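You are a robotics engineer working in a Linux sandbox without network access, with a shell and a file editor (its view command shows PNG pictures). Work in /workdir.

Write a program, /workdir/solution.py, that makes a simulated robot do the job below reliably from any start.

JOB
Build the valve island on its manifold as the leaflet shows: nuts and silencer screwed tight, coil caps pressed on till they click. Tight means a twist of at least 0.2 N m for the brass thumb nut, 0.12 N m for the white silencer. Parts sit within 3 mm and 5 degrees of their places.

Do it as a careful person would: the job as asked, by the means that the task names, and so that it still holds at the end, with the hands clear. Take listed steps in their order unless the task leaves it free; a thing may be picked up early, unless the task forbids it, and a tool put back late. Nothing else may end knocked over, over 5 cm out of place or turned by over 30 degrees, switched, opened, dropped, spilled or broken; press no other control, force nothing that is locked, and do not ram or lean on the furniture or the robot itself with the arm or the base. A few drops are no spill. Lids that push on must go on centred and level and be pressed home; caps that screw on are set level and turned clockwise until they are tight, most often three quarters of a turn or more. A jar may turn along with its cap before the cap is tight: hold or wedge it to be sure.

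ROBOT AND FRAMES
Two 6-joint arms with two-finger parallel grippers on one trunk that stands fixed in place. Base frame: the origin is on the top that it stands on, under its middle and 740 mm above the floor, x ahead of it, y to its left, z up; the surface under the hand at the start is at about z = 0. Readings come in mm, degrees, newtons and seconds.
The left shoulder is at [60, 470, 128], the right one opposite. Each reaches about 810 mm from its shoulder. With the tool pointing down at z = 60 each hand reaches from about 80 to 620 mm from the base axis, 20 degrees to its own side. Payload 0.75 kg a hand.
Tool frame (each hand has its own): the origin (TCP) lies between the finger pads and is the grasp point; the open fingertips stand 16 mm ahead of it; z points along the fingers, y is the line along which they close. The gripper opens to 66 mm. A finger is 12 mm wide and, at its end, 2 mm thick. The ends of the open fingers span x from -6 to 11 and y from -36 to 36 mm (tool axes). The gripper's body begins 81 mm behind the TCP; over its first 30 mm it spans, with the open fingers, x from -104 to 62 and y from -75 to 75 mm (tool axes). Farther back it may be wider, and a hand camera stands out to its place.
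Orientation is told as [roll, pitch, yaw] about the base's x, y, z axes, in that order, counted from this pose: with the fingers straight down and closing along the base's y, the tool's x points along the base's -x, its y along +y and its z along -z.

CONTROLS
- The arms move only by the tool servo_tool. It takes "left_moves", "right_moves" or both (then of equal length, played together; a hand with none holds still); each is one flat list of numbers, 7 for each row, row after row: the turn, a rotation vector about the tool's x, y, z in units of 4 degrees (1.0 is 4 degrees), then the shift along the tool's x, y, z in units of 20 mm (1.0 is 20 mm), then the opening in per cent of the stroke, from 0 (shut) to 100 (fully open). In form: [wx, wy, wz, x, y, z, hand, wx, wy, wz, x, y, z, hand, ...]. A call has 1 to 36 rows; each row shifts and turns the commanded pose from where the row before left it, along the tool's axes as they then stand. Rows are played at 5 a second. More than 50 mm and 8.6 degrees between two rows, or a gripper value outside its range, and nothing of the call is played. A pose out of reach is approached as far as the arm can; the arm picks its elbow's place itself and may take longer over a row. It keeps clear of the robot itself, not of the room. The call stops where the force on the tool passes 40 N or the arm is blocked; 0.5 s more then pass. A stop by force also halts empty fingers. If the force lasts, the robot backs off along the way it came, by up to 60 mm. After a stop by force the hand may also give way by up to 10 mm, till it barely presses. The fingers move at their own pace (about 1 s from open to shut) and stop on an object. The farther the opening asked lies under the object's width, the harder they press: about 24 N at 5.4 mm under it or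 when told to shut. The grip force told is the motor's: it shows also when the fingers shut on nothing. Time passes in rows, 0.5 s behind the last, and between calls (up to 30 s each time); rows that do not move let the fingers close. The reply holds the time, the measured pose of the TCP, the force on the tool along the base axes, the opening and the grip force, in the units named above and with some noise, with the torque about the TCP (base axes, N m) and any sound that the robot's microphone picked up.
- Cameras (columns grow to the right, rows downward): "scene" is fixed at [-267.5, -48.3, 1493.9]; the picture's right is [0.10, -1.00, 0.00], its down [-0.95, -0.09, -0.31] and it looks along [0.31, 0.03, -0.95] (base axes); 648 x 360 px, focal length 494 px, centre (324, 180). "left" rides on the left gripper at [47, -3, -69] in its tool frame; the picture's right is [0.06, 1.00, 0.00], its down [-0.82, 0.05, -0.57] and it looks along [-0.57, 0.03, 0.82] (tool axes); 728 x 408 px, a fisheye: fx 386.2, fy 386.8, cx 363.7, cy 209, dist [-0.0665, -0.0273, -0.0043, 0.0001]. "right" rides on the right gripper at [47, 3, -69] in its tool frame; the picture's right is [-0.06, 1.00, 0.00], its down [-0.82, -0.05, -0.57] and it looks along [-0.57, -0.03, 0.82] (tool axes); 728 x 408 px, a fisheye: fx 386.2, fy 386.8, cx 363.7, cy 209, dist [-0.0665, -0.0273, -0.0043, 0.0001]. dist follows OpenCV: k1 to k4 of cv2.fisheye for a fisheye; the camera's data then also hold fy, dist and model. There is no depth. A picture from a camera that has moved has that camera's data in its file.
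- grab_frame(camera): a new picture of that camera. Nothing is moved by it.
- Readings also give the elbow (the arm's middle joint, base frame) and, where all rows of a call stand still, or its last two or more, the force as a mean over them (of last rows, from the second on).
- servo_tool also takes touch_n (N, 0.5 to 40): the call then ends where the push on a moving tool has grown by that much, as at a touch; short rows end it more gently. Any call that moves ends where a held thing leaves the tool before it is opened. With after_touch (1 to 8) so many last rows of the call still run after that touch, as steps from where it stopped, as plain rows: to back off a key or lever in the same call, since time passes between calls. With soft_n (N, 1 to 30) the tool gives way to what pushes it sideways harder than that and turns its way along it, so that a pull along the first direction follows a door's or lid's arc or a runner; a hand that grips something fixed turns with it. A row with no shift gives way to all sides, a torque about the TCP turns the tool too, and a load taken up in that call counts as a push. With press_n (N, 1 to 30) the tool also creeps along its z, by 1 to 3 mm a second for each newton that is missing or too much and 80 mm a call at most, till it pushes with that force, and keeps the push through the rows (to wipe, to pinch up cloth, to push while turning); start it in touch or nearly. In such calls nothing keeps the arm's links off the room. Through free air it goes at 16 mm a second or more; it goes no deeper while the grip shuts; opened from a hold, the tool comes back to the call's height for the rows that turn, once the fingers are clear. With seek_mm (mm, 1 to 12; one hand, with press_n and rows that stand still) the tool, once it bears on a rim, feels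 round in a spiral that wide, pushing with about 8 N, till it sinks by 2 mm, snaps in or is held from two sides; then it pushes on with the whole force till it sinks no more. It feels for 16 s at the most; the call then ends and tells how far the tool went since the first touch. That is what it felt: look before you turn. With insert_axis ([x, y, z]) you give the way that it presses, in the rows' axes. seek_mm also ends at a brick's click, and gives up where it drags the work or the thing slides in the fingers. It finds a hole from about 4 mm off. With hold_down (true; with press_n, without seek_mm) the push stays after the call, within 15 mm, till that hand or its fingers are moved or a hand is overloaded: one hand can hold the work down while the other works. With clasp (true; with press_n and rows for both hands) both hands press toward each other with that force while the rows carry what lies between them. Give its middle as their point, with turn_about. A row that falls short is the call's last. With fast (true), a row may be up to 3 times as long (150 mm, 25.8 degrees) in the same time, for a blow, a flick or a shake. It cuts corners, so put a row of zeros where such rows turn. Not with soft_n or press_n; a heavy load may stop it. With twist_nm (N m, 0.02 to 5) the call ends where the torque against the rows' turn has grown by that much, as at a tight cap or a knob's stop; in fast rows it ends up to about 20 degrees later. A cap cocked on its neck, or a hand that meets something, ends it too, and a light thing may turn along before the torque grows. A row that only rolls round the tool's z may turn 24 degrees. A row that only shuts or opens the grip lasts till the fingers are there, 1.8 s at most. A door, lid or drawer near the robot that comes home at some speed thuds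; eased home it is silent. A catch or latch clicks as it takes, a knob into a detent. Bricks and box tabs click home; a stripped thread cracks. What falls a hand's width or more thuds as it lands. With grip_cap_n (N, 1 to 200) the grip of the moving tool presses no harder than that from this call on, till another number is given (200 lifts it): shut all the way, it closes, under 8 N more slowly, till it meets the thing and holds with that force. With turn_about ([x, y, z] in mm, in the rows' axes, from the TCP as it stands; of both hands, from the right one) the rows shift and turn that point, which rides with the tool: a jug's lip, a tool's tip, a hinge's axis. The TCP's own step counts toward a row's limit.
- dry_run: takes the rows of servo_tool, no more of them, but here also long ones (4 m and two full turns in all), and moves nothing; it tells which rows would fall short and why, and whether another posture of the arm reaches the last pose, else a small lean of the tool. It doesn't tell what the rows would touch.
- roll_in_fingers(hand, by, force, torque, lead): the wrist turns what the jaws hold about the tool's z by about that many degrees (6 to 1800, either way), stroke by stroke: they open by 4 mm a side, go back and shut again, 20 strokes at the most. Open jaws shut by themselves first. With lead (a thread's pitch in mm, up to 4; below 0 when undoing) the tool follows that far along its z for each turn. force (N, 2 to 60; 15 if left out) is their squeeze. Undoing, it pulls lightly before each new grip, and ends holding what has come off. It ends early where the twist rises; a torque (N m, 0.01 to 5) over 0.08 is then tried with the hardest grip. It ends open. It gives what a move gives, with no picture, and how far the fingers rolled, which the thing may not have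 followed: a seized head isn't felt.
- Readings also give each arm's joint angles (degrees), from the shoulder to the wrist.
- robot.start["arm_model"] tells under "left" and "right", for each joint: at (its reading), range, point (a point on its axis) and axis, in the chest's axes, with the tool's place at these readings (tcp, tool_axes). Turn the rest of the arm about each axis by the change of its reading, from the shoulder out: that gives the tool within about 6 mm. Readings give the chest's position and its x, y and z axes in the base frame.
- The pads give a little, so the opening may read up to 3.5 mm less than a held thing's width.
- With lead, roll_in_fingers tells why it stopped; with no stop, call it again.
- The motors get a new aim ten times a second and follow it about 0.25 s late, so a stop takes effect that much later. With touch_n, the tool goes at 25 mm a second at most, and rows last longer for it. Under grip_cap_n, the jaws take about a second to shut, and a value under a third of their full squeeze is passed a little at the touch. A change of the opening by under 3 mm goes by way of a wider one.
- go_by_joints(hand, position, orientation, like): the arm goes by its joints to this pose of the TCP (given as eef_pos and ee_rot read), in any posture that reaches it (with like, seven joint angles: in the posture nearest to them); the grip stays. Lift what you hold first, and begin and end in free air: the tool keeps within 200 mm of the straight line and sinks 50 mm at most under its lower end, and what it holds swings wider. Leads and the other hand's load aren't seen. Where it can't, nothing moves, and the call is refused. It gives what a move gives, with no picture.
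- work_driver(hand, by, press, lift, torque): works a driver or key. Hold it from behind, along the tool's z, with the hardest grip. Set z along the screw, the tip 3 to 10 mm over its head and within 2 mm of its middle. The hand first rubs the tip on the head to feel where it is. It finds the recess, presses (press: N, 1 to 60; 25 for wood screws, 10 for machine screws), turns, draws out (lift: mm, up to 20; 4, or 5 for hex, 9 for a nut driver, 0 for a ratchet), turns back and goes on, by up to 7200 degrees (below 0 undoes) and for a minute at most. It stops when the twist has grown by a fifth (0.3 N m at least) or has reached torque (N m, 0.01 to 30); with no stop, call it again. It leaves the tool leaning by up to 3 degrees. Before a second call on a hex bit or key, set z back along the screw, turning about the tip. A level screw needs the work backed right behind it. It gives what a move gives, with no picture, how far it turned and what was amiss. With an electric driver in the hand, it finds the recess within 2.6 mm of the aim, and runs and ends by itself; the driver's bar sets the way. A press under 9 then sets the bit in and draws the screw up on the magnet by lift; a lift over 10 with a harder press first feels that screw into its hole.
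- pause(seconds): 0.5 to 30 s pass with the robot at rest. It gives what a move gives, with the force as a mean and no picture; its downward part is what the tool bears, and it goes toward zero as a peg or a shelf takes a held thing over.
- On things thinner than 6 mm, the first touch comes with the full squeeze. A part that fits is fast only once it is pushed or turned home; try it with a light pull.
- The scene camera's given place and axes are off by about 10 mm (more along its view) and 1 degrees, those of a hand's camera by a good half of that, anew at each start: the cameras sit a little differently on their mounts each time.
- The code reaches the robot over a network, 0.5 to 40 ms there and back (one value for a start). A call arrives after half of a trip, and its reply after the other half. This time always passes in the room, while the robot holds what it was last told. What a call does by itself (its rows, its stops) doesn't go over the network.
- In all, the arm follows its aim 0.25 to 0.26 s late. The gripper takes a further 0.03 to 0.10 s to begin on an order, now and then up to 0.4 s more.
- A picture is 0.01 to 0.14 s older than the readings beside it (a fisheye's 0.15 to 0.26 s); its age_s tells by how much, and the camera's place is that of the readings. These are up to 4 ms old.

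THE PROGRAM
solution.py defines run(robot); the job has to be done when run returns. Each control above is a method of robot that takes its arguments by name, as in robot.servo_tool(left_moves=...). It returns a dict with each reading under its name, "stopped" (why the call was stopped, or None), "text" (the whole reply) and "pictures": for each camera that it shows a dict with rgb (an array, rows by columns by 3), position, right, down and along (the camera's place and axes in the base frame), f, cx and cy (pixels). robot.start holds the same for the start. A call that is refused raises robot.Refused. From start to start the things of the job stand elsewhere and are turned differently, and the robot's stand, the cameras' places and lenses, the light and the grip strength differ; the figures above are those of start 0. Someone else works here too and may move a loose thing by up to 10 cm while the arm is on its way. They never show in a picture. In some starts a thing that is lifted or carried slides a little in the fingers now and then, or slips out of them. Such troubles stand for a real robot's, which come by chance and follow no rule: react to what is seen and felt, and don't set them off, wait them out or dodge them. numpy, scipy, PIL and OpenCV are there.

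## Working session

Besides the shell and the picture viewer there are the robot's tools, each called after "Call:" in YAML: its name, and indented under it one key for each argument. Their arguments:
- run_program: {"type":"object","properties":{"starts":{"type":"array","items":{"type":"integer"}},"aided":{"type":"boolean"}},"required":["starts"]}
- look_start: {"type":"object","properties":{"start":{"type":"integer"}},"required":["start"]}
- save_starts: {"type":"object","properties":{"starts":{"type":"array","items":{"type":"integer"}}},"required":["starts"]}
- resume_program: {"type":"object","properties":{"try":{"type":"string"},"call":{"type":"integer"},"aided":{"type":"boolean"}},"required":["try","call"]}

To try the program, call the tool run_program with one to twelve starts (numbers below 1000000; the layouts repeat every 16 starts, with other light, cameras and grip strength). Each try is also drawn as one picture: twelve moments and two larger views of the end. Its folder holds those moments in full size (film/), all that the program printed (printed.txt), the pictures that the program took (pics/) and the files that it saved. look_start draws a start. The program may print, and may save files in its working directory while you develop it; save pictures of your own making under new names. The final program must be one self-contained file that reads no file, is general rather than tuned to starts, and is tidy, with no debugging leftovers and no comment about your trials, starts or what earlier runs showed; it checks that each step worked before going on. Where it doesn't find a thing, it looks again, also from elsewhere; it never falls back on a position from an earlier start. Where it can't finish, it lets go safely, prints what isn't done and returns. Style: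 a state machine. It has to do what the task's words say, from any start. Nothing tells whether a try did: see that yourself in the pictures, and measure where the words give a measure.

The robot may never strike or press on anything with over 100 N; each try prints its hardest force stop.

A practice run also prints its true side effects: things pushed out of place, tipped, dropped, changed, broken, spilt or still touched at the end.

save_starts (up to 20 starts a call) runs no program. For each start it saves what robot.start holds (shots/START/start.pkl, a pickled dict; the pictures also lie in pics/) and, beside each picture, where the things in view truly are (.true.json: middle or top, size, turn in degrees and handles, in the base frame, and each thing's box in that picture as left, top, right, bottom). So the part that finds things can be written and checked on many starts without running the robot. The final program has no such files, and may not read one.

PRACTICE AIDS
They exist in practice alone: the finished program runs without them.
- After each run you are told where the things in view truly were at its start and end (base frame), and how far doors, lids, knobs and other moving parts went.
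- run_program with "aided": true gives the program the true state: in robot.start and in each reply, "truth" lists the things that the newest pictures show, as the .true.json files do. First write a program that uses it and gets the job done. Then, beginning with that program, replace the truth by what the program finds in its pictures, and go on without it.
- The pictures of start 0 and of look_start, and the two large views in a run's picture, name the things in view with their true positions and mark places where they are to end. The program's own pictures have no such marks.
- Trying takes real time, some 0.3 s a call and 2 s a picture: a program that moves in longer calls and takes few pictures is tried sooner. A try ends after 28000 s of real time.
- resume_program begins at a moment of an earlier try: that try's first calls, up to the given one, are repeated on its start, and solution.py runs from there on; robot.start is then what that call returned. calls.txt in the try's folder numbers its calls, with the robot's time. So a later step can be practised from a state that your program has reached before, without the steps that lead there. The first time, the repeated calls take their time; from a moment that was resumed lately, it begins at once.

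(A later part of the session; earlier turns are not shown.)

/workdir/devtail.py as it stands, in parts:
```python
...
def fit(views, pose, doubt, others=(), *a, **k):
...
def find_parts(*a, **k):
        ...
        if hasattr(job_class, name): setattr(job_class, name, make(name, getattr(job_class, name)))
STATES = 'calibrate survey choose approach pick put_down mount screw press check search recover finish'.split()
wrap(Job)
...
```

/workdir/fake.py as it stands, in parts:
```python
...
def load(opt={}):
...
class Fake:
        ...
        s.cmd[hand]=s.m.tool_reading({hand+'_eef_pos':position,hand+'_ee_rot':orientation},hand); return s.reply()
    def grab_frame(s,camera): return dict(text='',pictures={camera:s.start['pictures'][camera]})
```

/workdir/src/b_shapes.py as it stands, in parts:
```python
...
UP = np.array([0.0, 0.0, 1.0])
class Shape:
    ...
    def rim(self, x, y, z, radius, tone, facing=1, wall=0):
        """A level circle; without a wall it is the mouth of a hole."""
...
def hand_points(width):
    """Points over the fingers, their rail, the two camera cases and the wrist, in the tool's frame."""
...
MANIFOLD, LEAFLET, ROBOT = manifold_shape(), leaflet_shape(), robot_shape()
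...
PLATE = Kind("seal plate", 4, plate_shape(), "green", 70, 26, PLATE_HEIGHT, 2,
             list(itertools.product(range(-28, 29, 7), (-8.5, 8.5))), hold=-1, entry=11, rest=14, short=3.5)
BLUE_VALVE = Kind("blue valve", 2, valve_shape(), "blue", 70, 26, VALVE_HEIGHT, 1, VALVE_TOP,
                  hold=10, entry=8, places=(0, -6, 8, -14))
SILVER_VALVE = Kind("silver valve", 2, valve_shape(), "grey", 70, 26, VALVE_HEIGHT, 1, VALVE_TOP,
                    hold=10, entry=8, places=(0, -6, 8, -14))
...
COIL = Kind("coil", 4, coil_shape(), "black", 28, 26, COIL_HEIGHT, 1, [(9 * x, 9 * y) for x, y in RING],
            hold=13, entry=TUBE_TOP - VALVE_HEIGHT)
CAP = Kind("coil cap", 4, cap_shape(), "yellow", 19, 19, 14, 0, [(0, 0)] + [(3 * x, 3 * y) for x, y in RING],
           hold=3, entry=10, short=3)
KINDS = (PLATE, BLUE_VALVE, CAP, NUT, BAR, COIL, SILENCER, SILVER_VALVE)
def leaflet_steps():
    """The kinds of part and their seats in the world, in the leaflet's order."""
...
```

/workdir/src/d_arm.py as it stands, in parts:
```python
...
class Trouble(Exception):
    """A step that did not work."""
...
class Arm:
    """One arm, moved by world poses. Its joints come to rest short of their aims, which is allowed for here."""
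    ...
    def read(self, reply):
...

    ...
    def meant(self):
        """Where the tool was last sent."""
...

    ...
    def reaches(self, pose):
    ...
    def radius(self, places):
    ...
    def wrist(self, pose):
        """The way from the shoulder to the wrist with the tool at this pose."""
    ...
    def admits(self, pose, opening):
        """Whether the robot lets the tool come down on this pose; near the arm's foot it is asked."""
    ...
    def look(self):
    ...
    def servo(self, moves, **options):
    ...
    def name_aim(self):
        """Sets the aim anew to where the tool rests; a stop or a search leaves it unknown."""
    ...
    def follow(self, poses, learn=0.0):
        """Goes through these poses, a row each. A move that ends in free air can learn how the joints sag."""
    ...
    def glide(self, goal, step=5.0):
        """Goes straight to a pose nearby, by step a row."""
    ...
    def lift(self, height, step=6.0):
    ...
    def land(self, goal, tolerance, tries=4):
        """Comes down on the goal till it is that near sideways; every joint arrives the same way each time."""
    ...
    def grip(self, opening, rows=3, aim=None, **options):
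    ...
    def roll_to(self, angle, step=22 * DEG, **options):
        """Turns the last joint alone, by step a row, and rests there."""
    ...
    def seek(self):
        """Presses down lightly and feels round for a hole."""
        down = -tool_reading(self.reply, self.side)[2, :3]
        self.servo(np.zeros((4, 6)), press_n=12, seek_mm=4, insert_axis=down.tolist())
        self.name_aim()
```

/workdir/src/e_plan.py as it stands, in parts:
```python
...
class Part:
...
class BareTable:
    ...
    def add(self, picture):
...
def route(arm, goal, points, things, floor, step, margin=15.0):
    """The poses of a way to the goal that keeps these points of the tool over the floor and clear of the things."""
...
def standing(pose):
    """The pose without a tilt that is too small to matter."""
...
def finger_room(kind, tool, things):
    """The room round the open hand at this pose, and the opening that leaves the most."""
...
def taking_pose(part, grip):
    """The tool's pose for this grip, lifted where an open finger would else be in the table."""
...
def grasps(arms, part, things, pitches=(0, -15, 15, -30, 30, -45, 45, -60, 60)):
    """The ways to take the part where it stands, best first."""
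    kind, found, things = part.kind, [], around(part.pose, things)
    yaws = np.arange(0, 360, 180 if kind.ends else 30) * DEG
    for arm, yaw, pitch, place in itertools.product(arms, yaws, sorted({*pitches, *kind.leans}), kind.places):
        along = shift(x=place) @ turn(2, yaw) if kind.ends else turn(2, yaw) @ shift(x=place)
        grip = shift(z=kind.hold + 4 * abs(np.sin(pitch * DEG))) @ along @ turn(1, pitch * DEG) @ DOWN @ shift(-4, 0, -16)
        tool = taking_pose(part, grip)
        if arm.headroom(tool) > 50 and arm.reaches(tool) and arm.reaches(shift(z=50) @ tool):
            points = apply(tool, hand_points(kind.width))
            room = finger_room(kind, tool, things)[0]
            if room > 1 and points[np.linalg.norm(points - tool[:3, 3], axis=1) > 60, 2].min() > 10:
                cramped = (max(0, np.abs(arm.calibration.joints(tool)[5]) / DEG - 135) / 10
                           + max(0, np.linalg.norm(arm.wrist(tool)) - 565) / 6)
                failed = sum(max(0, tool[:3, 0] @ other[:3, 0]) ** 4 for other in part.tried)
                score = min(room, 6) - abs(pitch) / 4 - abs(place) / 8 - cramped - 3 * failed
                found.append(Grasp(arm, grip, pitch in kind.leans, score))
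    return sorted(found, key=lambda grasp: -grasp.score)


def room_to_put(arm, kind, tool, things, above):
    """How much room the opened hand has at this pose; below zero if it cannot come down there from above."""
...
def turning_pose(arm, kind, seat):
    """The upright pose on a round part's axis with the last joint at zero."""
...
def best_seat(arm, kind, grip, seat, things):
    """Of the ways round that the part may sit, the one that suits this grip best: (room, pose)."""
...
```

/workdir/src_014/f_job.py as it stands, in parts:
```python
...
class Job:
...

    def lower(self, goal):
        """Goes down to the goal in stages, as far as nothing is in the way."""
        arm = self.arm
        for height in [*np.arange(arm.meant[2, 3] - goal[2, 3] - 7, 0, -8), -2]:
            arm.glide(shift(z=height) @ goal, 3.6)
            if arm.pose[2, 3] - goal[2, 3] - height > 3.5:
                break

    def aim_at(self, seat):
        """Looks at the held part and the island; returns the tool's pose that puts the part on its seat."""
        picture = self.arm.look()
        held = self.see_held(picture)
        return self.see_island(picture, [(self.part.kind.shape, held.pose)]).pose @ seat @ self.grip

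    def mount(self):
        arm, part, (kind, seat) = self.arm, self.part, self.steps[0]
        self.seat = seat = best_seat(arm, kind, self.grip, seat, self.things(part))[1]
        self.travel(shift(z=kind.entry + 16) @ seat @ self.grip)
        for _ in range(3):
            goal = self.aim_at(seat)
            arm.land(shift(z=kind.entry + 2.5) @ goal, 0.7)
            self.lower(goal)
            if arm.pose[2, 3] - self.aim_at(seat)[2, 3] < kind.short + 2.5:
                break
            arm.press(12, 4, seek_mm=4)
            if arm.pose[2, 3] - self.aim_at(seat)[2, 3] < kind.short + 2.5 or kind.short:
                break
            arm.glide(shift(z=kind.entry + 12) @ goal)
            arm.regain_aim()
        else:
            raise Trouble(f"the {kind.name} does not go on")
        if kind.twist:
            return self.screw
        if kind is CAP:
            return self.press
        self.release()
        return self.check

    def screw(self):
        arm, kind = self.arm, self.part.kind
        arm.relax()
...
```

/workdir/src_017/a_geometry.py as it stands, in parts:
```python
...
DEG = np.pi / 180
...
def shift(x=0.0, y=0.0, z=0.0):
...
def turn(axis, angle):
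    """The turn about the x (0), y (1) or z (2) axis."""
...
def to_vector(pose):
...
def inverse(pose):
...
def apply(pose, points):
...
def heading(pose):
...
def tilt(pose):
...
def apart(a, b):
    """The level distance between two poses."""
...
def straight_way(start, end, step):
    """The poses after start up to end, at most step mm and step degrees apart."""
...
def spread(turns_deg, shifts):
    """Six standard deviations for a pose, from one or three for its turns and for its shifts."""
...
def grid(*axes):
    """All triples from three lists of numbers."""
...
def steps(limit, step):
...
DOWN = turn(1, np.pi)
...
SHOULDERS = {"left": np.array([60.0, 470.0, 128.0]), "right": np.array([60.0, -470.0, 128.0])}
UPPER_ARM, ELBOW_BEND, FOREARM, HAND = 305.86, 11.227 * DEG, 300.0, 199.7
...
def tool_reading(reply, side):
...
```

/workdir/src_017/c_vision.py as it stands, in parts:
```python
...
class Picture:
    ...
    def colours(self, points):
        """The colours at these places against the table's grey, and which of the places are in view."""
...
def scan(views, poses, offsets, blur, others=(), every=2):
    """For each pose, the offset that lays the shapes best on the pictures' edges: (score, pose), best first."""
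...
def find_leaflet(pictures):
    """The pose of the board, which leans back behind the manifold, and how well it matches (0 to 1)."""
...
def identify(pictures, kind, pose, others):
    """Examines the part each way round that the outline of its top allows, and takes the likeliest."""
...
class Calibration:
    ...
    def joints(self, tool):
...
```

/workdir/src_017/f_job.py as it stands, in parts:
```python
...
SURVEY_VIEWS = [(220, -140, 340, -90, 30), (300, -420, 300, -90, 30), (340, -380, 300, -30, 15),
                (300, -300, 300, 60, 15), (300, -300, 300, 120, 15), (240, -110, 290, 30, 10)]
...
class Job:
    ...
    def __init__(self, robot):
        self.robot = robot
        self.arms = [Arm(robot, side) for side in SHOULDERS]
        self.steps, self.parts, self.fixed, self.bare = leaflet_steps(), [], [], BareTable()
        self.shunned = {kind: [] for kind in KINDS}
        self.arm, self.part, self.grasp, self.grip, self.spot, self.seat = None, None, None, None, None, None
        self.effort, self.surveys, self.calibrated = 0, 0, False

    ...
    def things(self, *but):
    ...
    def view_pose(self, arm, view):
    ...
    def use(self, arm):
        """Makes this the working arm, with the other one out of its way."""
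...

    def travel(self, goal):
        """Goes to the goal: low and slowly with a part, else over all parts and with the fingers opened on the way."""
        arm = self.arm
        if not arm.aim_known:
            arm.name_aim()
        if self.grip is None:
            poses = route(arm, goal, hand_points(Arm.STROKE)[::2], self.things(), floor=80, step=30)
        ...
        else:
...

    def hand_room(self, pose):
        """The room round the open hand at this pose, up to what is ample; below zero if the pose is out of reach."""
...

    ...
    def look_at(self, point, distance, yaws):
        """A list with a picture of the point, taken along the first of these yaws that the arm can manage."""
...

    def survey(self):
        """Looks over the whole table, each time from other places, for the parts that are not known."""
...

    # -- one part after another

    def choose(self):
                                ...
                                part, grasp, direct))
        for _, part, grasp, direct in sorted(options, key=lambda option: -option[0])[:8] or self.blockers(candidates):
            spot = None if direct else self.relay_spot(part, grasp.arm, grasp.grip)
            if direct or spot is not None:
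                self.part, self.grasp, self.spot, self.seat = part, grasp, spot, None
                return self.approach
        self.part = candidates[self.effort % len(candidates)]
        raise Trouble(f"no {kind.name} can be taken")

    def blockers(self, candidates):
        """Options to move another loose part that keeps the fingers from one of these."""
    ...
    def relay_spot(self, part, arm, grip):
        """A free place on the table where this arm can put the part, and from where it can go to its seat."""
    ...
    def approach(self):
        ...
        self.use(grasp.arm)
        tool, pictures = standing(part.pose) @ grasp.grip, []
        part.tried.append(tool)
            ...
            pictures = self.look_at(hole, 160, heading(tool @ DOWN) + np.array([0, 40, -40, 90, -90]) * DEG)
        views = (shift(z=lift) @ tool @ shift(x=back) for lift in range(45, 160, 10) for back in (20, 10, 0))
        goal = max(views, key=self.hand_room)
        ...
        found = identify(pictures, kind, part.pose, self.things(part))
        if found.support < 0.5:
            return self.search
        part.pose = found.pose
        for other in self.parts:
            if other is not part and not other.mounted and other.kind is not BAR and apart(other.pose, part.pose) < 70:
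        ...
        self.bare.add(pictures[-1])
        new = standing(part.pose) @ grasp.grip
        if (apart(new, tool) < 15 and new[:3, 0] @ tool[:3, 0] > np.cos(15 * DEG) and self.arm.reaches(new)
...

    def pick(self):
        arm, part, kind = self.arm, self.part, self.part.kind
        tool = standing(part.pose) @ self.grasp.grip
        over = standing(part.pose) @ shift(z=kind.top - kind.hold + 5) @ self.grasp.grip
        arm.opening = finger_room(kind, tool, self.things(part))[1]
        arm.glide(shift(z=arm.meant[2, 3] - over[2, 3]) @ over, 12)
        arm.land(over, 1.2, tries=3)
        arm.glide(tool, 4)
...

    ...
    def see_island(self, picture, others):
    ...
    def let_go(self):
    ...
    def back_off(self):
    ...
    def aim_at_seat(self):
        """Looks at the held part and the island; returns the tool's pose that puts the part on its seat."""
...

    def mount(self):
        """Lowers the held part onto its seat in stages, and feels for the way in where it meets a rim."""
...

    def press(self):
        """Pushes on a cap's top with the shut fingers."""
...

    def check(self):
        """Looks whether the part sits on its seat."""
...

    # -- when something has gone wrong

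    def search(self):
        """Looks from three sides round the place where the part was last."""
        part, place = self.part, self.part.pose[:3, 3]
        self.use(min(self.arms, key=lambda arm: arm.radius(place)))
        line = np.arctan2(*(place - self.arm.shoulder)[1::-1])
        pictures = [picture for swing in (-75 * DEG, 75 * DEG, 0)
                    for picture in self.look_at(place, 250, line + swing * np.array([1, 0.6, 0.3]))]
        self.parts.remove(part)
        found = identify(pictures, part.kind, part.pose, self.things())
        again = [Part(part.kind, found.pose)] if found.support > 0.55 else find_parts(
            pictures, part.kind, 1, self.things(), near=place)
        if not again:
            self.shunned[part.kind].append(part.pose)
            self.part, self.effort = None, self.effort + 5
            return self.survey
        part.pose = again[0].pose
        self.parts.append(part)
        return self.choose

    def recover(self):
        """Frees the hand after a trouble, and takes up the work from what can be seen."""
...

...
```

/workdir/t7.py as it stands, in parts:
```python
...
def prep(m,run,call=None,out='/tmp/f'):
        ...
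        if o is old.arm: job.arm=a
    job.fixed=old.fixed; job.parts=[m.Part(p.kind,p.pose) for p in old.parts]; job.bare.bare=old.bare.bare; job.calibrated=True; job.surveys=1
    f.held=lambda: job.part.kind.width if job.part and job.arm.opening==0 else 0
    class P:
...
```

```bash
cd /workdir && python3 - <<'EOF'
import re
p='src/f_job.py'; s=open(p).read()
def rep(a,b,cnt=1):
    global s
    assert s.count(a)==cnt,(a,s.count(a)); s=s.replace(a,b)
def between(a,b,new):
    global s
    i=s.index(a); j=s.index(b,i); s=s[:i]+new+s[j:]

between('    def travel(self, goal):','    def hand_room','''    def travel(self, goal, opening=Arm.STROKE, floor=80):
        """Goes to the goal: low and slowly with a part, else over the floor and with the fingers set on the way."""
        arm = self.arm
        if not arm.aim_known:
            arm.name_aim()
        if self.grip is None:
            poses = route(arm, goal, hand_points(opening)[::2], self.things(), floor, step=30)
            arm.follow(straight_way(arm.meant, poses[0], 15))
            arm.opening, rise = opening, []
        else:
            points = np.r_[hand_points(self.part.kind.width)[::2], apply(inverse(self.grip), self.part.kind.points)]
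            poses = route(arm, goal, points, self.things(self.part), floor=24, step=18)
            rise = straight_way(arm.meant, poses[0], 12)
        arm.follow(rise + poses[1:] + straight_way(poses[-1], goal, 15), learn=0.5)

''')
between('    def survey(self):','    # -- one part after another','''    def look_around(self):
        """Pictures of the whole table, each time from other places."""
        pictures, aside = [], np.array([25, -20, -15, 20, 0]) * (0, 1, -1)[self.rounds % 3]
        self.rounds += 1
        for arm in sorted(self.arms, key=lambda arm: arm is not self.arm):
            self.use(arm)
            shots = []
            for view in SURVEY_VIEWS:
                if arm.reaches(self.view_pose(arm, view + aside)):
                    self.travel(self.view_pose(arm, view + aside))
                    shots.append(arm.look())
            table = grid(np.arange(-400, 130, 20), steps(560, 20), [0])
            arm.calibration.grey = np.median(np.concatenate(
                [colours[seen] * shot.grey for shot in shots for colours, seen in [shot.colours(table)]]), axis=0)
            for shot in shots:
                shot.grey = arm.calibration.grey
                self.bare.add(shot)
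            pictures += shots
        return pictures

    def missing(self, kind):
        return kind.count - sum(part.kind is kind for part in self.parts)

    def survey(self):
        """Looks over the table for the parts that are not known, and once more for those that did not show."""
        pictures = []
        for least in (0.55, 0.42):
            pictures += self.look_around()
            self.fixed[2] = LEAFLET, find_leaflet(pictures)[0]
            for kind in filter(self.missing, KINDS):
                self.parts += find_parts(pictures, kind, self.missing(kind), self.things(), least, self.shunned[kind])
            if not any(map(self.missing, KINDS)):
                break
        for kind in filter(self.missing, KINDS):
            self.shunned[kind].clear()
        return self.choose

''')
rep('self.effort, self.surveys, self.calibrated','self.effort, self.rounds, self.calibrated')
rep('''        for _, part, grasp, direct in sorted(options, key=lambda option: -option[0])[:8] or self.blockers(candidates):
            spot = None if direct else self.relay_spot(part, grasp.arm, grasp.grip)
            if direct or spot is not None:
                self.part, self.grasp, self.spot, self.seat = part, grasp, spot, None
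                return self.approach
''','''        options.sort(key=lambda option: -option[0])
        for _, part, grasp, direct in itertools.chain(options[:30], self.blockers(candidates)):
            if grasp.arm.admits(taking_pose(part, grasp.grip), part.kind.width + 16):
                spot = None if direct else self.relay_spot(part, grasp.arm, grasp.grip)
                if direct or spot is not None:
                    self.part, self.grasp, self.spot, self.seat = part, grasp, spot, None
                    return self.approach
''')
rep("tool, pictures = standing(part.pose) @ grasp.grip, []","tool, pictures = taking_pose(part, grasp.grip), []")
rep("views = (shift(z=lift) @ tool @ shift(x=back) for lift in range(45, 160, 10) for back in (20, 10, 0))",
    "views = (shift(z=15) @ tool @ shift(x=back, z=-lift) for lift in range(30, 150, 10) for back in (20, 10, 0))")
rep('''        if found.support < 0.5:
            return self.search
        part.pose = found.pose
''','''        if found.support > 0.5:
            part.pose = found.pose
        elif not part.confirmed:
            return self.search
        part.confirmed = False
''')
rep("new = standing(part.pose) @ grasp.grip","new = taking_pose(part, grasp.grip)")
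rep('''        tool = standing(part.pose) @ self.grasp.grip
        over = standing(part.pose) @ shift(z=kind.top - kind.hold + 5) @ self.grasp.grip
        arm.opening = finger_room(kind, tool, self.things(part))[1]
        arm.glide(shift(z=arm.meant[2, 3] - over[2, 3]) @ over, 12)
''','''        tool = taking_pose(part, self.grasp.grip)
        over = shift(*(kind.top - kind.hold + 5) * standing(part.pose)[:3, 2]) @ tool
        self.travel(shift(z=13) @ over, finger_room(kind, tool, self.things(part))[1], floor=0)
''')
between('    def mount(self):','    def press(self):','''    def lower(self, goal):
        """Lowers the held part to the goal in stages, till it bears on something."""
        arm = self.arm
        for height in [*np.arange(arm.meant[2, 3] - goal[2, 3] - 7, 0, -8), -2]:
            arm.glide(shift(z=height) @ goal, 3.6)
            if arm.pose[2, 3] - goal[2, 3] - height > 3.5:
                return

    def mount(self):
        """Lowers the held part onto its seat, and feels for the way in where it meets a rim."""
        arm, part, kind = self.arm, self.part, self.part.kind
        self.seat = best_seat(arm, kind, self.grip, self.steps[0][1], self.things(part))[1]
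        self.travel(shift(z=kind.entry + 15) @ self.seat @ self.grip)
        arm.sounds = ""

        def stuck():
            return arm.pose[2, 3] - goal[2, 3] > kind.short + 2.5

        for _ in range(3):
            goal = self.aim_at_seat()
            arm.land(shift(z=kind.entry + 2.5) @ goal, 0.7)
            self.lower(goal)
            if stuck():
                goal = self.aim_at_seat()
            if stuck() and apart(arm.pose, goal) < 3 and arm.seek() and stuck():
                self.lower(shift(*(arm.pose - goal)[:2, 3]) @ goal)
            if not stuck():
                break
            arm.lift(goal[2, 3] + kind.entry + 12 - arm.meant[2, 3])
        else:
            raise Trouble(f"the {kind.name} does not go on")
        if kind is CAP and "snap" not in arm.sounds:
            arm.glide(shift(z=goal[2, 3] - 7 - arm.meant[2, 3]) @ arm.meant, 2)
        part.fast = kind is CAP and "snap" in arm.sounds
        self.let_go()
        if kind.twist:
            return self.screw
        self.back_off()
        return self.check

    def take_for_turning(self, angle):
        """Takes the round part on its seat anew, upright and with the last joint at this angle."""
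        arm, kind = self.arm, self.part.kind
        pose = turning_pose(arm, kind, shift(z=2) @ self.seat) @ turn(2, angle) @ shift(x=-1.5)
        arm.grip(kind.width + 12)
        if np.linalg.norm((arm.meant - pose)[:3, 3]) > 4 or tilt(arm.meant @ DOWN) > 2 * DEG:
            arm.glide(shift(z=4) @ pose @ turn(2, arm.goal[5] - angle), 3)
        arm.roll_to(angle)
        if apart(arm.pose, pose) > 1.5 or abs(arm.pose[2, 3] - pose[2, 3]) > 2.2:
            arm.land(pose, 1.3, tries=2)
        arm.grip(0, grip_cap_n=kind.squeeze)
        if abs(arm.width - kind.width) > 4:
            raise Trouble(f"the fingers missed the {kind.name}")

    def screw(self):
        """Turns the part down stroke by stroke, till the twist rises."""
        self.effort += 2
        try:
            for _ in range(14):
                self.take_for_turning(-145 * DEG)
                self.arm.roll_to(125 * DEG, step=12 * DEG, twist_nm=0.1)
                if self.arm.twist > 0.14:
                    break
        except Seated:
            pass
        return self.tighten

    def tighten(self):
        """Turns on by small steps, till the wrist feels well over the twist that makes the part tight."""
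        arm, kind = self.arm, self.part.kind
        self.take_for_turning(np.clip(arm.goal[5], -145 * DEG, 80 * DEG))
        start, twists = arm.pose, [0.0]
        while len(twists) < 18 and max(twists) < 1.25 * kind.twist + 0.06 and apart(arm.pose, start) < 5.5:
            arm.roll_to(arm.goal[5] + 3.5 * DEG)
            twists.append(arm.twist)
        arm.grip(kind.width + 12)
        if max(twists) < kind.twist + 0.07:
            return self.screw
        self.part.fast = True
        self.back_off()
        return self.check

''')
between('    def check(self):','    # -- when something has gone wrong','''    def see_seated(self, pictures):
        """The part's pose on the island if the pictures show it over its seat, else None."""
        kind, seat, others = self.part.kind, self.seat, self.things(self.part)
        for picture in pictures:
            island, views = self.see_island(picture, [(kind.shape, seat)]).pose, [(picture, kind.shape)]
            start = scan(views, [island @ seat], grid(steps(3, 0.75), steps(3, 0.75), steps(8, 0.75)), 2, others)[0][1]
            fits = [fit(views, pose, spread(1, 1), others) for pose in (island @ seat, start)]
            found = max(fits, key=lambda each: each.support + 0.05 * (each is fits[0]))
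            off = to_vector(inverse(island @ seat) @ found.pose)
            if (found.support > 0.45 and np.hypot(*off[3:5]) < 2.4 and np.linalg.norm(off[:3]) < 4 * DEG
                    and (abs(off[5]) < 2.4 or (kind.twist or kind is CAP) and not self.part.fast)):
                return inverse(island) @ found.pose
        return None

    def check(self):
        """Looks whether the part sits on its seat, in doubt also from other sides."""
        part, kind, seat = self.part, self.part.kind, self.seat
        pose, yaw = self.see_seated([self.arm.look()]), heading(self.arm.meant @ DOWN)
        for swings in ((0, 30, -30), (70, -70, 45, -45)):
            if pose is None:
                pose = self.see_seated(self.look_at(apply(seat, kind.top * UP), 170, yaw + np.array(swings) * DEG))
        if pose is None and not part.fast:
            print(f"The {kind.name} does not sit on its seat.")
            return self.search
        if not part.fast and (kind.twist or kind is CAP):
            part.pose = pose
            self.travel(shift(z=30) @ turning_pose(self.arm, kind, seat), kind.width + 12, floor=0)
            return self.screw if kind.twist else self.press
        part.pose, part.mounted = seat if pose is None else shift(*pose[:2, 3], seat[2, 3]) @ turn(2, heading(pose)), True
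        self.steps.pop(0)
        self.part, self.seat, self.effort = None, None, 0
        return self.choose

''')
between('    def search(self):','    def recover(self):','''    def search(self):
        """Looks from three sides round the place where the part was last."""
        part, place, self.seat = self.part, self.part.pose[:3, 3], None
        self.use(min(self.arms, key=lambda arm: arm.radius(place)))
        line = np.arctan2(*(place - self.arm.shoulder)[1::-1])
        pictures = [picture for swing in (-75 * DEG, 75 * DEG, 0)
                    for picture in self.look_at(place, 250, line + swing * np.array([1, 0.6, 0.3]))]
        self.parts.remove(part)
        found = identify(pictures, part.kind, part.pose, self.things())
        again = [Part(part.kind, found.pose)] if found.support > 0.55 else find_parts(
            pictures, part.kind, 1, self.things(), 0.55, near=place)
        if not again or len(part.tried) > 4:
            self.shunned[part.kind].append(part.pose)
            self.part, self.effort = None, self.effort + 5
            return self.survey
        part.pose, part.confirmed = again[0].pose, True
        self.parts.append(part)
        return self.choose

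''')
open(p,'w').write(s)

p='src/d_arm.py'; s=open(p).read()
rep('''        """Presses down lightly and feels round for a hole."""
        down = -tool_reading(self.reply, self.side)[2, :3]
        self.servo(np.zeros((4, 6)), press_n=12, seek_mm=4, insert_axis=down.tolist())
        self.name_aim()
''','''        """Presses down lightly and feels round for a hole; tells whether the tool sank."""
        down, height = -tool_reading(self.reply, self.side)[2, :3], self.pose[2, 3]
        self.servo(np.zeros((4, 6)), press_n=12, seek_mm=4, insert_axis=down.tolist())
        self.name_aim()
        return self.pose[2, 3] < height - 2
''')
open(p,'w').write(s)
EOF
sed -i 's/mount screw press check/mount screw tighten press check/' devtail.py
python3 - <<'EOF'
p='/workdir/fake.py'; s=open(p).read()
s=s.replace("    def grab_frame","    def dry_run(s,**k): return dict(text='')\n    def grab_frame"); open(p,'w').write(s)
p='/workdir/t7.py'; s=open(p).read(); s=s.replace('job.surveys=1','job.rounds=1'); open(p,'w').write(s)
EOF
cd /workdir; python3 t7.py 017_start6 017_start1; python3 - <<'EOF'
import pickle
T=pickle.load(open('/workdir/v/truth16.pkl','rb')); print(type(T)); print(T[4])
EOF
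```

```text
Still running in the background as job /tmp/bash_jobs.1000/321486d03f98 (pid 5988).
```

```bash
cat /tmp/bash_jobs.1000/321486d03f98/stdout; grep -v "^  #\|^    " /tmp/f/trace.txt | tail -20; wc -l /tmp/f/trace.txt
```

```text
== approach @296 real 94 cpu 94 coil[ 17. -24.] part [  21.5  -401.83   -1.82   -0.  ]
== pick @300 real 95 cpu 95 coil[ 17. -24.] part [  21.5  -401.83   -1.82   -0.  ]
== put_down @306 real 95 cpu 95 coil[ 17. -24.] part [  21.5  -401.83   -1.82   -0.  ]
== choose @311 real 96 cpu 95 coil[ 17. -24.] part [-185.88  -56.03    0.      0.01]
== approach @311 real 171 cpu 171 coil[ 17. -24.] part [-128.95 -151.74    0.83   -0.  ]
== pick @313 real 172 cpu 171 coil[ 17. -24.] part [-128.95 -151.74    0.83   -0.  ]
== put_down @319 real 172 cpu 171 coil[ 17. -24.] part [-128.95 -151.74    0.83   -0.  ]
== choose @324 real 172 cpu 171 coil[ 17. -24.] part [-217.99  -40.      0.     -0.01]
== approach @325 real 278 cpu 277 coil[ 17. -24.] part [-130.54 -364.24   -0.73   -0.  ]
== pick @327 real 278 cpu 277 coil[ 17. -24.] part [-130.54 -364.24   -0.73   -0.  ]
== put_down @333 real 279 cpu 277 coil[ 17. -24.] part [-130.54 -364.24   -0.73   -0.  ]
== choose @338 real 279 cpu 278 coil[ 17. -24.] part [-250.13  -63.98    0.     -0.02]
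!!  choose Trouble('no coil can be taken')
== recover @338 real 438 cpu 435 coil[ 17. -24.] part [-248.38 -411.76    0.24 -179.36]
== search @340 real 438 cpu 435 coil[ 17. -24.] part [-248.38 -411.76    0.24 -179.36]
== choose @344 real 438 cpu 436 coil[ 17. -24.] part [-248.38 -411.76    0.24 -179.36]
!!  choose Trouble('no coil can be taken')
== recover @344 real 587 cpu 583 coil[ 17. -24.] part [ -57.44 -320.37   -0.81   96.14]
== search @346 real 587 cpu 583 coil[ 17. -24.] part [ -57.44 -320.37   -0.81   96.14]
== choose @352 real 587 cpu 583 coil[ 17. -24.] part [ -57.44 -320.37   -0.81   96.14]
496 /tmp/f/trace.txt
```

```bash
kill -- -$(cat /tmp/bash_jobs.1000/321486d03f98/pid); cd /workdir; cat > t18.py <<'EOF'
import sys; sys.path.insert(0,'src')
from f_job import *
import pickle
np.set_printoptions(precision=1,suppress=True,linewidth=200)
T=pickle.load(open('/workdir/v/truth16.pkl','rb')); print(type(T)); print(T[4][:3])
for s in range(16):
    print(s,[x for x in T[s] if 'manif' in str(x)])
EOF
python3 t18.py | cut -c1-400
```

```text
<class 'dict'>
[{'name': 'green seal plate', 'centre': [429.0, 385.0, 16.0], 'size': [26.0, 70.0, 3.0], 'yaw': -92.0, 'tilt': 0, 'foot_top_z': [14.0, 17.0], 'box': [589, 134, 616, 163]}, {'name': 'blue valve', 'centre': [265.0, 428.0, 32.0], 'size': [26.0, 70.0, 63.0], 'yaw': -127.0, 'tilt': 0, 'foot_top_z': [0.0, 63.0], 'box': [598, -27, 685, 79]}, {'name': 'black coil', 'centre': [469.0, -150.0, 15.0], 'size':
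0 []
1 []
2 []
3 []
4 []
5 []
6 []
7 []
8 []
9 []
10 []
11 []
12 []
13 []
14 []
15 []
```

```bash
cd /workdir; cat off.py; cat > t18.py <<'EOF'
import sys; sys.path.insert(0,'src')
from f_job import *
import pickle
np.set_printoptions(precision=1,suppress=True,linewidth=200)
T=pickle.load(open('/workdir/v/truth16.pkl','rb'))
for s in range(16):
    P=[x['centre'] for x in T[s] if 'plate' in x['name']]
    print(s,np.mean(P,0),end='; ')
print()
for mx,my in ((370,45),(370,-55),(370,-5),(390,70)):
  print(mx,my)
  for kind,seat in leaflet_steps():
    if kind in (SILVER_VALVE,BLUE_VALVE,COIL,CAP,PLATE) and abs(seat[1,3])<30:
        out=[]
        for side in SHOULDERS:
            d=[]
            for pitch in (0,15,30):
                tool=shift(mx,my,0)@seat@shift(z=kind.hold+kind.entry)@turn(1,pitch*DEG)@DOWN@shift(-4,0,-16)
                d.append(np.linalg.norm(apply(tool,(0,0,-HAND))-SHOULDERS[side]))
            out.append(d)
        print('  ',kind.name,seat[1,3],np.min(out,0))
EOF
python3 t18.py | cut -c1-600
```

```text
from dev import *
from e_plan import *
C=pickle.load(open('/workdir/v/cal.pkl','rb'))
def survey(s):
    L=pickle.load(open(f'/workdir/runs/006_start{s}/log.pkl','rb')); M=L[0]['M']; P=[]
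    for h in SHOULDERS:
        Q=[C[s,h].picture(e['pic'],66) for e in pics(f'006_start{s}','survey',h)]
        G=grid(np.arange(-400,130,20),np.arange(-560,561,20),[0.]); grey=np.median(np.concatenate([c[k]*150 for c,k in (p.colours(G) for p in Q)]),0)
        for p in Q: p.grey=grey
        P+=Q
    return P,M,L[0]['truth']
def top(p,c,z,w,h,s):
    v,u=np.mgrid[:h,:w]; X=np.stack([c[0]-(v-h/2)/s,c[1]-(u-w/2)/s,np.full(u.shape,z)],-1); uv=p.project(X).astype(np.float32)
    im=cv2.remap(p.rgb,uv[...,0],uv[...,1],cv2.INTER_CUBIC); return (255*(im/255.)**.8).astype(np.uint8)
0 [330. 255.  16.]; 1 [429.8 254.5  16. ]; 2 [429.8 302.   16. ]; 3 [429.5 356.   16. ]; 4 [430. 301.  16.]; 5 [430. 355.  16.]; 6 [430.  353.2  16. ]; 7 [379.  306.5  16. ]; 8 [429.8 252.2  16. ]; 9 [430.2 353.   16. ]; 10 [330.2 255.8  16. ]; 11 [430. 255.  16.]; 12 [430.5 355.8  16. ]; 13 [380. 260.  16.]; 14 [379.5 254.   16. ]; 15 [430.  255.5  16. ]; 
370 45
   seal plate 24.0 [525.6 558.7 590. ]
   seal plate -24.0 [563.  594.1 623.6]
   silver valve 24.0 [528.7 561.5 592.1]
   silver valve -24.0 [565.9 596.7 625.6]
   coil 24.0 [557.  589.  617.6]
   coil -24.0 [592.5 622.7 649.8]
   coil cap 24.0 [553.5 585.8 614.9]
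   coil cap -24.0 [589.2 619.7 647.3]
370 -55
   seal plate 24.0 [555.1 586.6 616.4]
   seal plate -24.0 [518.  551.6 583.2]
   silver valve 24.0 [558.  589.2 618.5]
   silver valve -24.0 [521.1 554.4 585.4]
   coil 24.0 [584.9 615.5 642.9]
   coil -24.0 [549.8 582.2 611.1]
   coil cap 24.0 [581.6 612.5 640.4]
   coil cap -24.0 [546.3 579.  608.5]
370 -5
   seal plate 24.0 [564.6 595.6 625. ]
   seal plate -24.0 [556.7 588.1 617.9]
   silver valve 24.0 [567.5 598.2 627. ]
   silver valve -24.0 [559.6 590.7 619.9]
   coil 24.0 [594.  624.1 651.2]
   coil -24.0 [586.4 616.9 644.3]
   coil cap 24.0 [590.7 621.1 648.6]
   coil cap -24.0 [583.1 613.9 641.7]
390 70
   seal plate 24.0 [519.4 554.9 588.1]
   seal plate -24.0 [555.1 588.5 619.9]
   silver valve 24.0 [522.5 557.7 590.3]
   silver valve -24.0 [558.  591.1 621.9]
   coil 24.0 [551.8 586.  616.4]
   coil -24.0 [585.5 617.9 646.8]
   coil cap 24.0 [548.2 582.8 613.7]
   coil cap -24.0 [582.2 614.9 644.2]
```

```bash
cd /workdir; cat > t19.py <<'EOF'
from t7 import *
m=load(); job,name=prep(m,'017_start6')
from types import SimpleNamespace
G=m.__dict__; globals().update({k:v for k,v in G.items() if not k.startswith('__')})
steps_=leaflet_steps()
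things=job.fixed+[(k.shape,s) for k,s in steps_[:14]]
kind,seat=steps_[14]
for arm in job.arms:
  print(arm.side,arm.shoulder)
  for yaw in (0,180):
    for pitch in (0,-8,8,-15,15):
        grip = shift(z=kind.hold + 4 * abs(np.sin(pitch * DEG))) @ turn(2,yaw*DEG) @ turn(1, pitch * DEG) @ DOWN @ shift(-4, 0, -16)
        t=seat@grip
        print(yaw,pitch,np.linalg.norm(arm.wrist(shift(z=kind.entry)@t)).round(),arm.reaches(t),arm.reaches(shift(z=kind.entry+17)@t),room_to_put(arm,kind,t,things,kind.entry+17),(arm.calibration.joints(t)/DEG).round())
EOF
timeout 200 python3 t19.py
```

```text
left [-308.56  426.48  128.19]
0 0 593.0 True True 8 [-55.  46.  45.   2.  89. -53.]
0 -8 576.0 True True 8 [-57.  41.  54.   9.  80. -57.]
0 8 609.0 True False -1.0 [-52.  54.  30.  -4. 100. -52.]
0 -15 562.0 True True 8 [-60.  38.  61.  15.  73. -61.]
0 15 623.0 False False -1.0 [-50.  64.  11. -10. 113. -53.]
180 0 588.0 True True 8 [-55.  45.  47.   2.  87. 126.]
180 -8 605.0 True False -1.0 [-53.  52.  35.  -4.  98. 128.]
180 8 572.0 True True 8 [-58.  40.  57.   9.  79. 122.]
180 -15 619.0 False False -1.0 [-51.  64.  11. -11. 113. 126.]
180 15 557.0 True True 8 [-60.  37.  63.  16.  72. 118.]
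right [-310.57 -517.92  129.16]
0 0 627.0 False False -1.0 [ 57.  64.  11.  -4. 105.  59.]
0 -8 611.0 True False -1.0 [ 60.  55.  28. -10.  93.  61.]
0 8 643.0 False False -1.0 [ 55.  64.  11.   3. 109.  58.]
0 -15 598.0 True False -1.0 [ 62.  49.  41. -17.  83.  64.]
0 15 656.0 False False -1.0 [ 53.  65.  11.   9. 112.  58.]
180 0 623.0 False False -1.0 [  58.   64.   11.   -4.  105. -121.]
180 -8 639.0 False False -1.0 [  56.   64.   11.    3.  109. -121.]
180 8 607.0 True False -1.0 [  60.   53.   33.  -10.   90. -118.]
180 -15 652.0 False False -1.0 [  54.   65.   11.    9.  112. -121.]
180 15 594.0 True True 8 [  63.   48.   44.  -17.   82. -115.]
```

```bash
cd /workdir; python3 - <<'EOF'
def edit(p,*pairs):
    s=open(p).read()
    for a,b in pairs:
        assert s.count(a)==1,(a,s.count(a)); s=s.replace(a,b)
    open(p,'w').write(s)
edit('src/e_plan.py',("score = min(room, 6) - abs(pitch) / 4 - abs(place) / 8","score = min(room, 6) - abs(pitch) / (8 if pitch in kind.leans else 4) - abs(place) / 8"))
edit('src/f_job.py',('''        for _, part, grasp, direct in itertools.chain(options[:30], self.blockers(candidates)):
            if grasp.arm.admits(taking_pose(part, grasp.grip), part.kind.width + 16):
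                spot = None if direct else self.relay_spot(part, grasp.arm, grasp.grip)
                if direct or spot is not None:
                    self.part, self.grasp, self.spot, self.seat = part, grasp, spot, None
                    return self.approach
''','''        admitted = ((part, grasp, direct) for _, part, grasp, direct in itertools.chain(options[:30], self.blockers(candidates))
                    if grasp.arm.admits(taking_pose(part, grasp.grip), part.kind.width + 16))
        for part, grasp, direct in itertools.islice(admitted, 10):
            spot = None if direct else self.relay_spot(part, grasp.arm, grasp.grip)
            if direct or spot is not None:
                self.part, self.grasp, self.spot, self.seat = part, grasp, spot, None
                return self.approach
'''))
EOF
cat > ed.py <<'EOF'
def edit(p,*pairs):
    p='/workdir/src/'+p if not p.startswith('/') else p
    s=open(p).read()
    for a,b in pairs:
        if isinstance(a,tuple):
            assert s.count(a[0])==1,(a,s.count(a[0])); i=s.index(a[0]); j=s.index(a[1],i); s=s[:i]+b+s[j:]
        else:
            assert s.count(a)==1,(a,s.count(a)); s=s.replace(a,b)
    open(p,'w').write(s)
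EOF
cat dev.py logs.py t11.py | head -90; timeout 300 python3 t7.py 017_start6
```

```text
import sys; sys.path.insert(0,'/workdir/src')
import pickle, time, numpy as np, cv2
np.set_printoptions(precision=2,suppress=True,linewidth=200)
def save(n,im): cv2.imwrite(f'/workdir/v/{n}.png',cv2.cvtColor(im,cv2.COLOR_RGB2BGR))
def tile(ims,n):
    ims=list(ims)
    while len(ims)%n: ims.append(np.zeros_like(ims[0]))
    return np.vstack([np.hstack(ims[i:i+n]) for i in range(0,len(ims),n)])
def pics(run,note=None,h=None):
    return [e for e in pickle.load(open(f'/workdir/runs/{run}/log.pkl','rb')) if e['tag']=='pic' and (note is None or e['note']==note) and (h is None or e['h']==h)]
def draw(p,things=(),s=1,others=(),mask=False,gamma=.75,text=None):
    im=(255*(p.rgb/255.)**gamma).astype(np.uint8)
    if mask: im[p.clear==0]=im[p.clear==0]*.6+np.array([90,0,90])
    im=cv2.resize(im,None,fx=s,fy=s,interpolation=cv2.INTER_CUBIC)
    for sh,T in things:
        _,uv,n,t=p.edges(sh,T,others)
        if not len(uv): continue
        d,w=p.nearest_edges(uv,n,t,2)
        for u,g in zip(uv,(abs(d)<1)&(w>0)): cv2.circle(im,tuple(np.round(((u+.5)*s-.5)*16).astype(int).tolist()),10,(0,255,0) if g else (255,0,0),-1,cv2.LINE_AA,4)
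    if text: cv2.putText(im,text,(5,18),0,.55,(255,255,0),1,cv2.LINE_AA)
    return im
def dv(T):
    from a_geometry import to_vector
    v=to_vector(T); v[:3]*=180/np.pi; return v
def refine(build,g,groups,free=None,reaches=(3,2,2,2),doubt=None,prior=1.):
    """groups: list of dict(views=[picture], pose=, others=, doubt=); shared parameters g"""
    from c_vision import apply,inverse,from_vector,to_vector,spread
    g=dict(g); free=list(free or g); m=len(free); g0=dict(g)
    for G in groups: G.setdefault('about',G['pose'])
    for R in reaches:
        S0=build(g); SS=[[build({**g,k:g[k]+e}) for e in(1e-3,-1e-3)] for k in free]; D=[]
        for G in groups:
            rows=[]; T=G['pose']
            for p in G['views']:
                P,uv,n,t=p.edges(S0,T,G.get('others',()))
                if len(P)<5: continue
                d,w=p.nearest_edges(uv,n,t,R); pu=np.stack([((p.project(P+.01*a)-uv)*n).sum(1)/.01 for a in T[:3,:3].T],1); K=[]
                for S in SS:
                    k=np.zeros(len(P))
                    for s,e in zip(S,(1e-3,-1e-3)):
                        u2=p.edges(s,T,G.get('others',()))[1]
                        if u2.shape==uv.shape and np.abs(u2-uv).max()<.1: k=((u2-uv)*n).sum(1)/e; break
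                    K.append(k)
                rows.append(np.c_[np.cross(apply(inverse(T),P),pu),pu,np.array(K).T,d,w])
            if rows: D.append([G,np.concatenate(rows),np.zeros(6)])
        y=np.zeros(m)
        for s in np.maximum(R/np.arange(2,6),.5):
            A=np.eye(m)/prior**2*.1; b=np.zeros(m); Z=[]
            for G,r,x in D:
                J,K,d,w=r[:,:6],r[:,6:-2],r[:,-2],r[:,-1]; W=np.diag(1/G.get('doubt',spread(5,30))**2); x0=to_vector(inverse(G['about'])@G['pose'])
                ww=w/(1+((d-J@x-K@y)/s)**2)**2/(2*s)**2; Hi=np.linalg.inv(J.T@(J*ww[:,None])+W); B=J.T@(K*ww[:,None]); a=J.T@(ww*d)-W@x0
                A+=K.T@(K*ww[:,None])-B.T@Hi@B; b+=K.T@(ww*d)-B.T@Hi@a; Z.append((Hi,B,a))
            y=np.linalg.solve(A,b)
            for dd,(Hi,B,a) in zip(D,Z): dd[2]=Hi@(a-B@y)
        for k,dy in zip(free,y): g[k]+=dy
        for G,r,x in D: G['pose']=G['pose']@from_vector(x); G['support']=((np.abs(r[:,-2]-r[:,:6]@x-r[:,6:-2]@y)<1)*np.minimum(2*r[:,-1],1)).mean()
    print({k:(round(float(g[k]),2),round(float(s),2)) for k,s in zip(free,np.sqrt(np.diag(np.linalg.inv(A))))},np.mean([G['support'] for G,_,_ in D]).round(3))
    return g
import pickle,glob,sys,numpy as np
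sys.path.insert(0,'/workdir/src')
from a_geometry import *
np.set_printoptions(precision=2,suppress=True,linewidth=220)
def log(run):
    f=open(glob.glob(f'/workdir/runs/{run}*')[0]+'/log.pks','rb'); L=[]
    while True:
        try: L.append(pickle.load(f))
        except EOFError: return L
import cv2,json
def shots(run):
    """call number -> (side, picture data, width)"""
    d=glob.glob(f'/workdir/runs/{run}*')[0]; F=sorted(f for f in glob.glob(d+'/pics/*.png')); out={}; w={}
    J={f:json.load(open(f[:-3]+'json')) for f in F}; used=set()
    for n,name,kw,r,A in log(run):
        for h in SHOULDERS: w[h]=r.get(h+'_width',w.get(h))
        if name=='grab_frame':
            h=kw['camera']; p=dict(r['pictures'][h])
            c=[f for f in F if f not in used and f.endswith(h+'.png') and '/000_' not in f and np.abs(np.array(J[f].get('position',J[f].get('pos',[0,0,0])))-p['position']).max()<.11]
            if c: used.add(c[0]); p['rgb']=cv2.imread(c[0])[...,::-1].copy(); out[n]=h,p,w[h]
    return out
from logs import *
from dev import *
from c_vision import *
import fake,re
m=fake.load(); m.REC[:]=[None]
def job_of(run,call): return m._U(open(glob.glob(f'/workdir/runs/{run}*')[0]+f'/st/{call:04d}.pkl','rb')).load()[0]
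def views(run,call,what):
    """pictures of a run with the best fitted pose of that kind, from the trace"""
    job=job_of(run,call); S=shots(run); out={}; n=0
    for l in open(glob.glob(f'/workdir/runs/{run}*')[0]+'/trace.txt'):
        if l.startswith('  #'): n=int(l.split()[0][1:])
Trouble: no coil can be taken
Trouble: no coil can be taken
Trouble: no coil can be taken
Trouble: no coil can be taken
Trouble: no coil can be taken
Trouble: no coil can be taken
Trouble: no coil can be taken
Trouble: no coil can be taken
Trouble: no coil can be taken
Trouble: no coil can be taken
Trouble: no coil can be taken
Trouble: no coil can be taken
Trouble: no coil can be taken
Trouble: no coil can be taken
Trouble: no coil can be taken
Trouble: no coil can be taken
Trouble: no coil can be taken
Trouble: no coil can be taken
Trouble: no coil can be taken
Trouble: no coil can be taken
Not done: coil, coil cap, coil cap, coil cap, coil cap
017_start6 MMMMMMMMMMMMrMrMrM!!  choose Trouble('no coil can be taken')S!!  choose Trouble('no coil can be taken')S!!  choose Trouble('no coil can be taken')S!!  choose Trouble('no coil can be taken')S!!  choose Trouble('no coil can be taken')S!!  choose Trouble('no coil can be taken')S!!  choose Trouble('no coil can be taken')S!!  choose Trouble('no coil can be taken')S!!  choose Trouble('no coil can be taken')S!!  choose Trouble('no coil can be taken')S!!  choose Trouble('no coil can be taken')S!!  choose Trouble('no coil can be taken')S!!  choose Trouble('no coil can be taken')S!!  choose Trouble('no coil can be taken')S!!  choose Trouble('no coil can be taken')S!!  choose Trouble('no coil can be taken')S!!  choose Trouble('no coil can be taken')S!!  choose Trouble('no coil can be taken')S!!  choose Trouble('no coil can be taken')S!!  choose Trouble('no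 coil can be taken')S left 5 sim 903 calls 456 cpu 68
```

```bash
cd /workdir; cat x_dry.py; cat t14.py | head -40; python3 - <<'EOF'
import pickle,numpy as np
T=pickle.load(open('/workdir/v/truth16.pkl','rb'))
for s in range(16):
    o=[]
    for x in T[s]:
        c=np.array(x['centre']); r=np.hypot(c[0]-60,abs(c[1])-470)
        if r<215 or r>585: 
            az=np.degrees(np.arctan2(c[1]-np.sign(c[1])*470,c[0]-60))
            o.append(f"{x['name'].split()[-1]} r{r:.0f} {c[:2].round().astype(int).tolist()} rel{(x['yaw']+90-az+90)%180-90:.0f}")
    print(s,'; '.join(o))
EOF
```

```text
def run(robot):
    import time
    out=[]; t0=time.time()
    for side in ('right',):
        T0=tool_reading(robot.start,side); rng=np.random.default_rng(int(_os.getcwd().split('start')[-1]))
        for k in range(260):
            # a way that closes in on the arm's own foot
            az=rng.uniform(-10,100)*DEG; z=rng.choice([20,30,45,70,110,160]); yaw=rng.uniform(-180,180)*DEG
            pitch=rng.choice([0,15,30,45,60])*rng.choice([-1,1])*DEG
            P=[tool_pose((60+r*np.cos(az),-470+r*np.sin(az),z),yaw,pitch) for r in np.arange(330,60,-10)]
            q=joints_for(side,P[0])
            if not ((q>JOINT_RANGE[0])&(q<JOINT_RANGE[1])).all(): continue
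            q0=joints_for(side,T0); W=[forward(side,q0+(q-q0)*s) for s in np.arange(1,7)/7]+P
            rows=[]; A=T0
            for B in W: rows+=[*(to_vector(inverse(A)@B)/spread(4,20)),100]; A=B
            try: r=robot.dry_run(**{side+'_moves':[float(v) for v in rows]})
            except robot.Refused as e: print('ref',e); continue
            out.append((side,az,z,yaw,pitch,W,{k:v for k,v in r.items() if k!='pictures'}))
            if k<2: print(r)
    _pk.dump(out,open('dry.pkl','wb')); print(len(out),time.time()-t0)
from logs import *
import re,collections
from b_shapes import *
D=[]; why=collections.Counter()
for s in (1,2):
    for side,az,z,yaw,pitch,W,r in pickle.load(open(f'runs/018_start{s}/dry.pkl','rb')):
        m=re.search(r'row (\d+): ([^;]*); short by ([\d.]+) mm and ([\d.]+)',r['text'])
        why[m[2] if m else r['text'][:30]]+=1
        if m and int(m[1])>7 and 'body' in m[2]:
            k=int(m[1])-1; T=W[k].copy(); T[:2,3]+=float(m[3])*np.array([np.cos(az),np.sin(az)])
            D.append((az,z,yaw,pitch,T,joints_for('right',T),float(m[3])))
if __name__=='__main__':
    print(why,len(D))
    R=[]
    for az,z,yaw,pitch,T,q,sh in D:
        r=np.hypot(*(T[:2,3]-(60,-470))); w=apply(T,(0,0,-HAND))-(60,-470,0); rel=(yaw-az+np.pi)%(2*np.pi)-np.pi
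        R.append((pitch/DEG,z,rel/DEG,r,np.hypot(*w[:2]),w[2],*q[1:5]/DEG,sh))
    R=np.array(sorted(R))
    for row in R[R[:,0]==0][::2]: print(row.round())
0 valve r157 [70, 313] rel-75; valve r176 [227, 413] rel9; valve r215 [174, 288] rel18; cap r190 [44, -281] rel-65
1 valve r592 [451, -25] rel-51
2 valve r153 [191, 391] rel62
3 valve r170 [188, 358] rel84; coil r204 [103, -271] rel-72; coil r208 [244, -373] rel-87
4 valve r209 [265, 428] rel-25; coil r172 [145, -320] rel-5
5 valve r200 [191, 319] rel69; cap r646 [620, -147] rel10
6 valve r213 [239, 354] rel-1; valve r209 [267, 442] rel89; coil r124 [128, -366] rel-57
7 coil r150 [207, -499] rel-33
8 valve r191 [242, 413] rel16
9 
10 valve r205 [90, 267] rel-40; valve r163 [171, 350] rel-41; coil r179 [2, -301] rel69; valve r191 [232, 386] rel85; coil r167 [211, -399] rel-80
11 cap r208 [104, -267] rel-33
12 valve r157 [201, 400] rel31
13 valve r204 [101, 270] rel-43; coil r173 [203, -373] rel-12; coil r208 [121, -271] rel-82
14 valve r159 [104, 317] rel6; cap r214 [239, -352] rel-63
15 valve r598 [592, 196] rel-27; coil r157 [217, -482] rel-43
```

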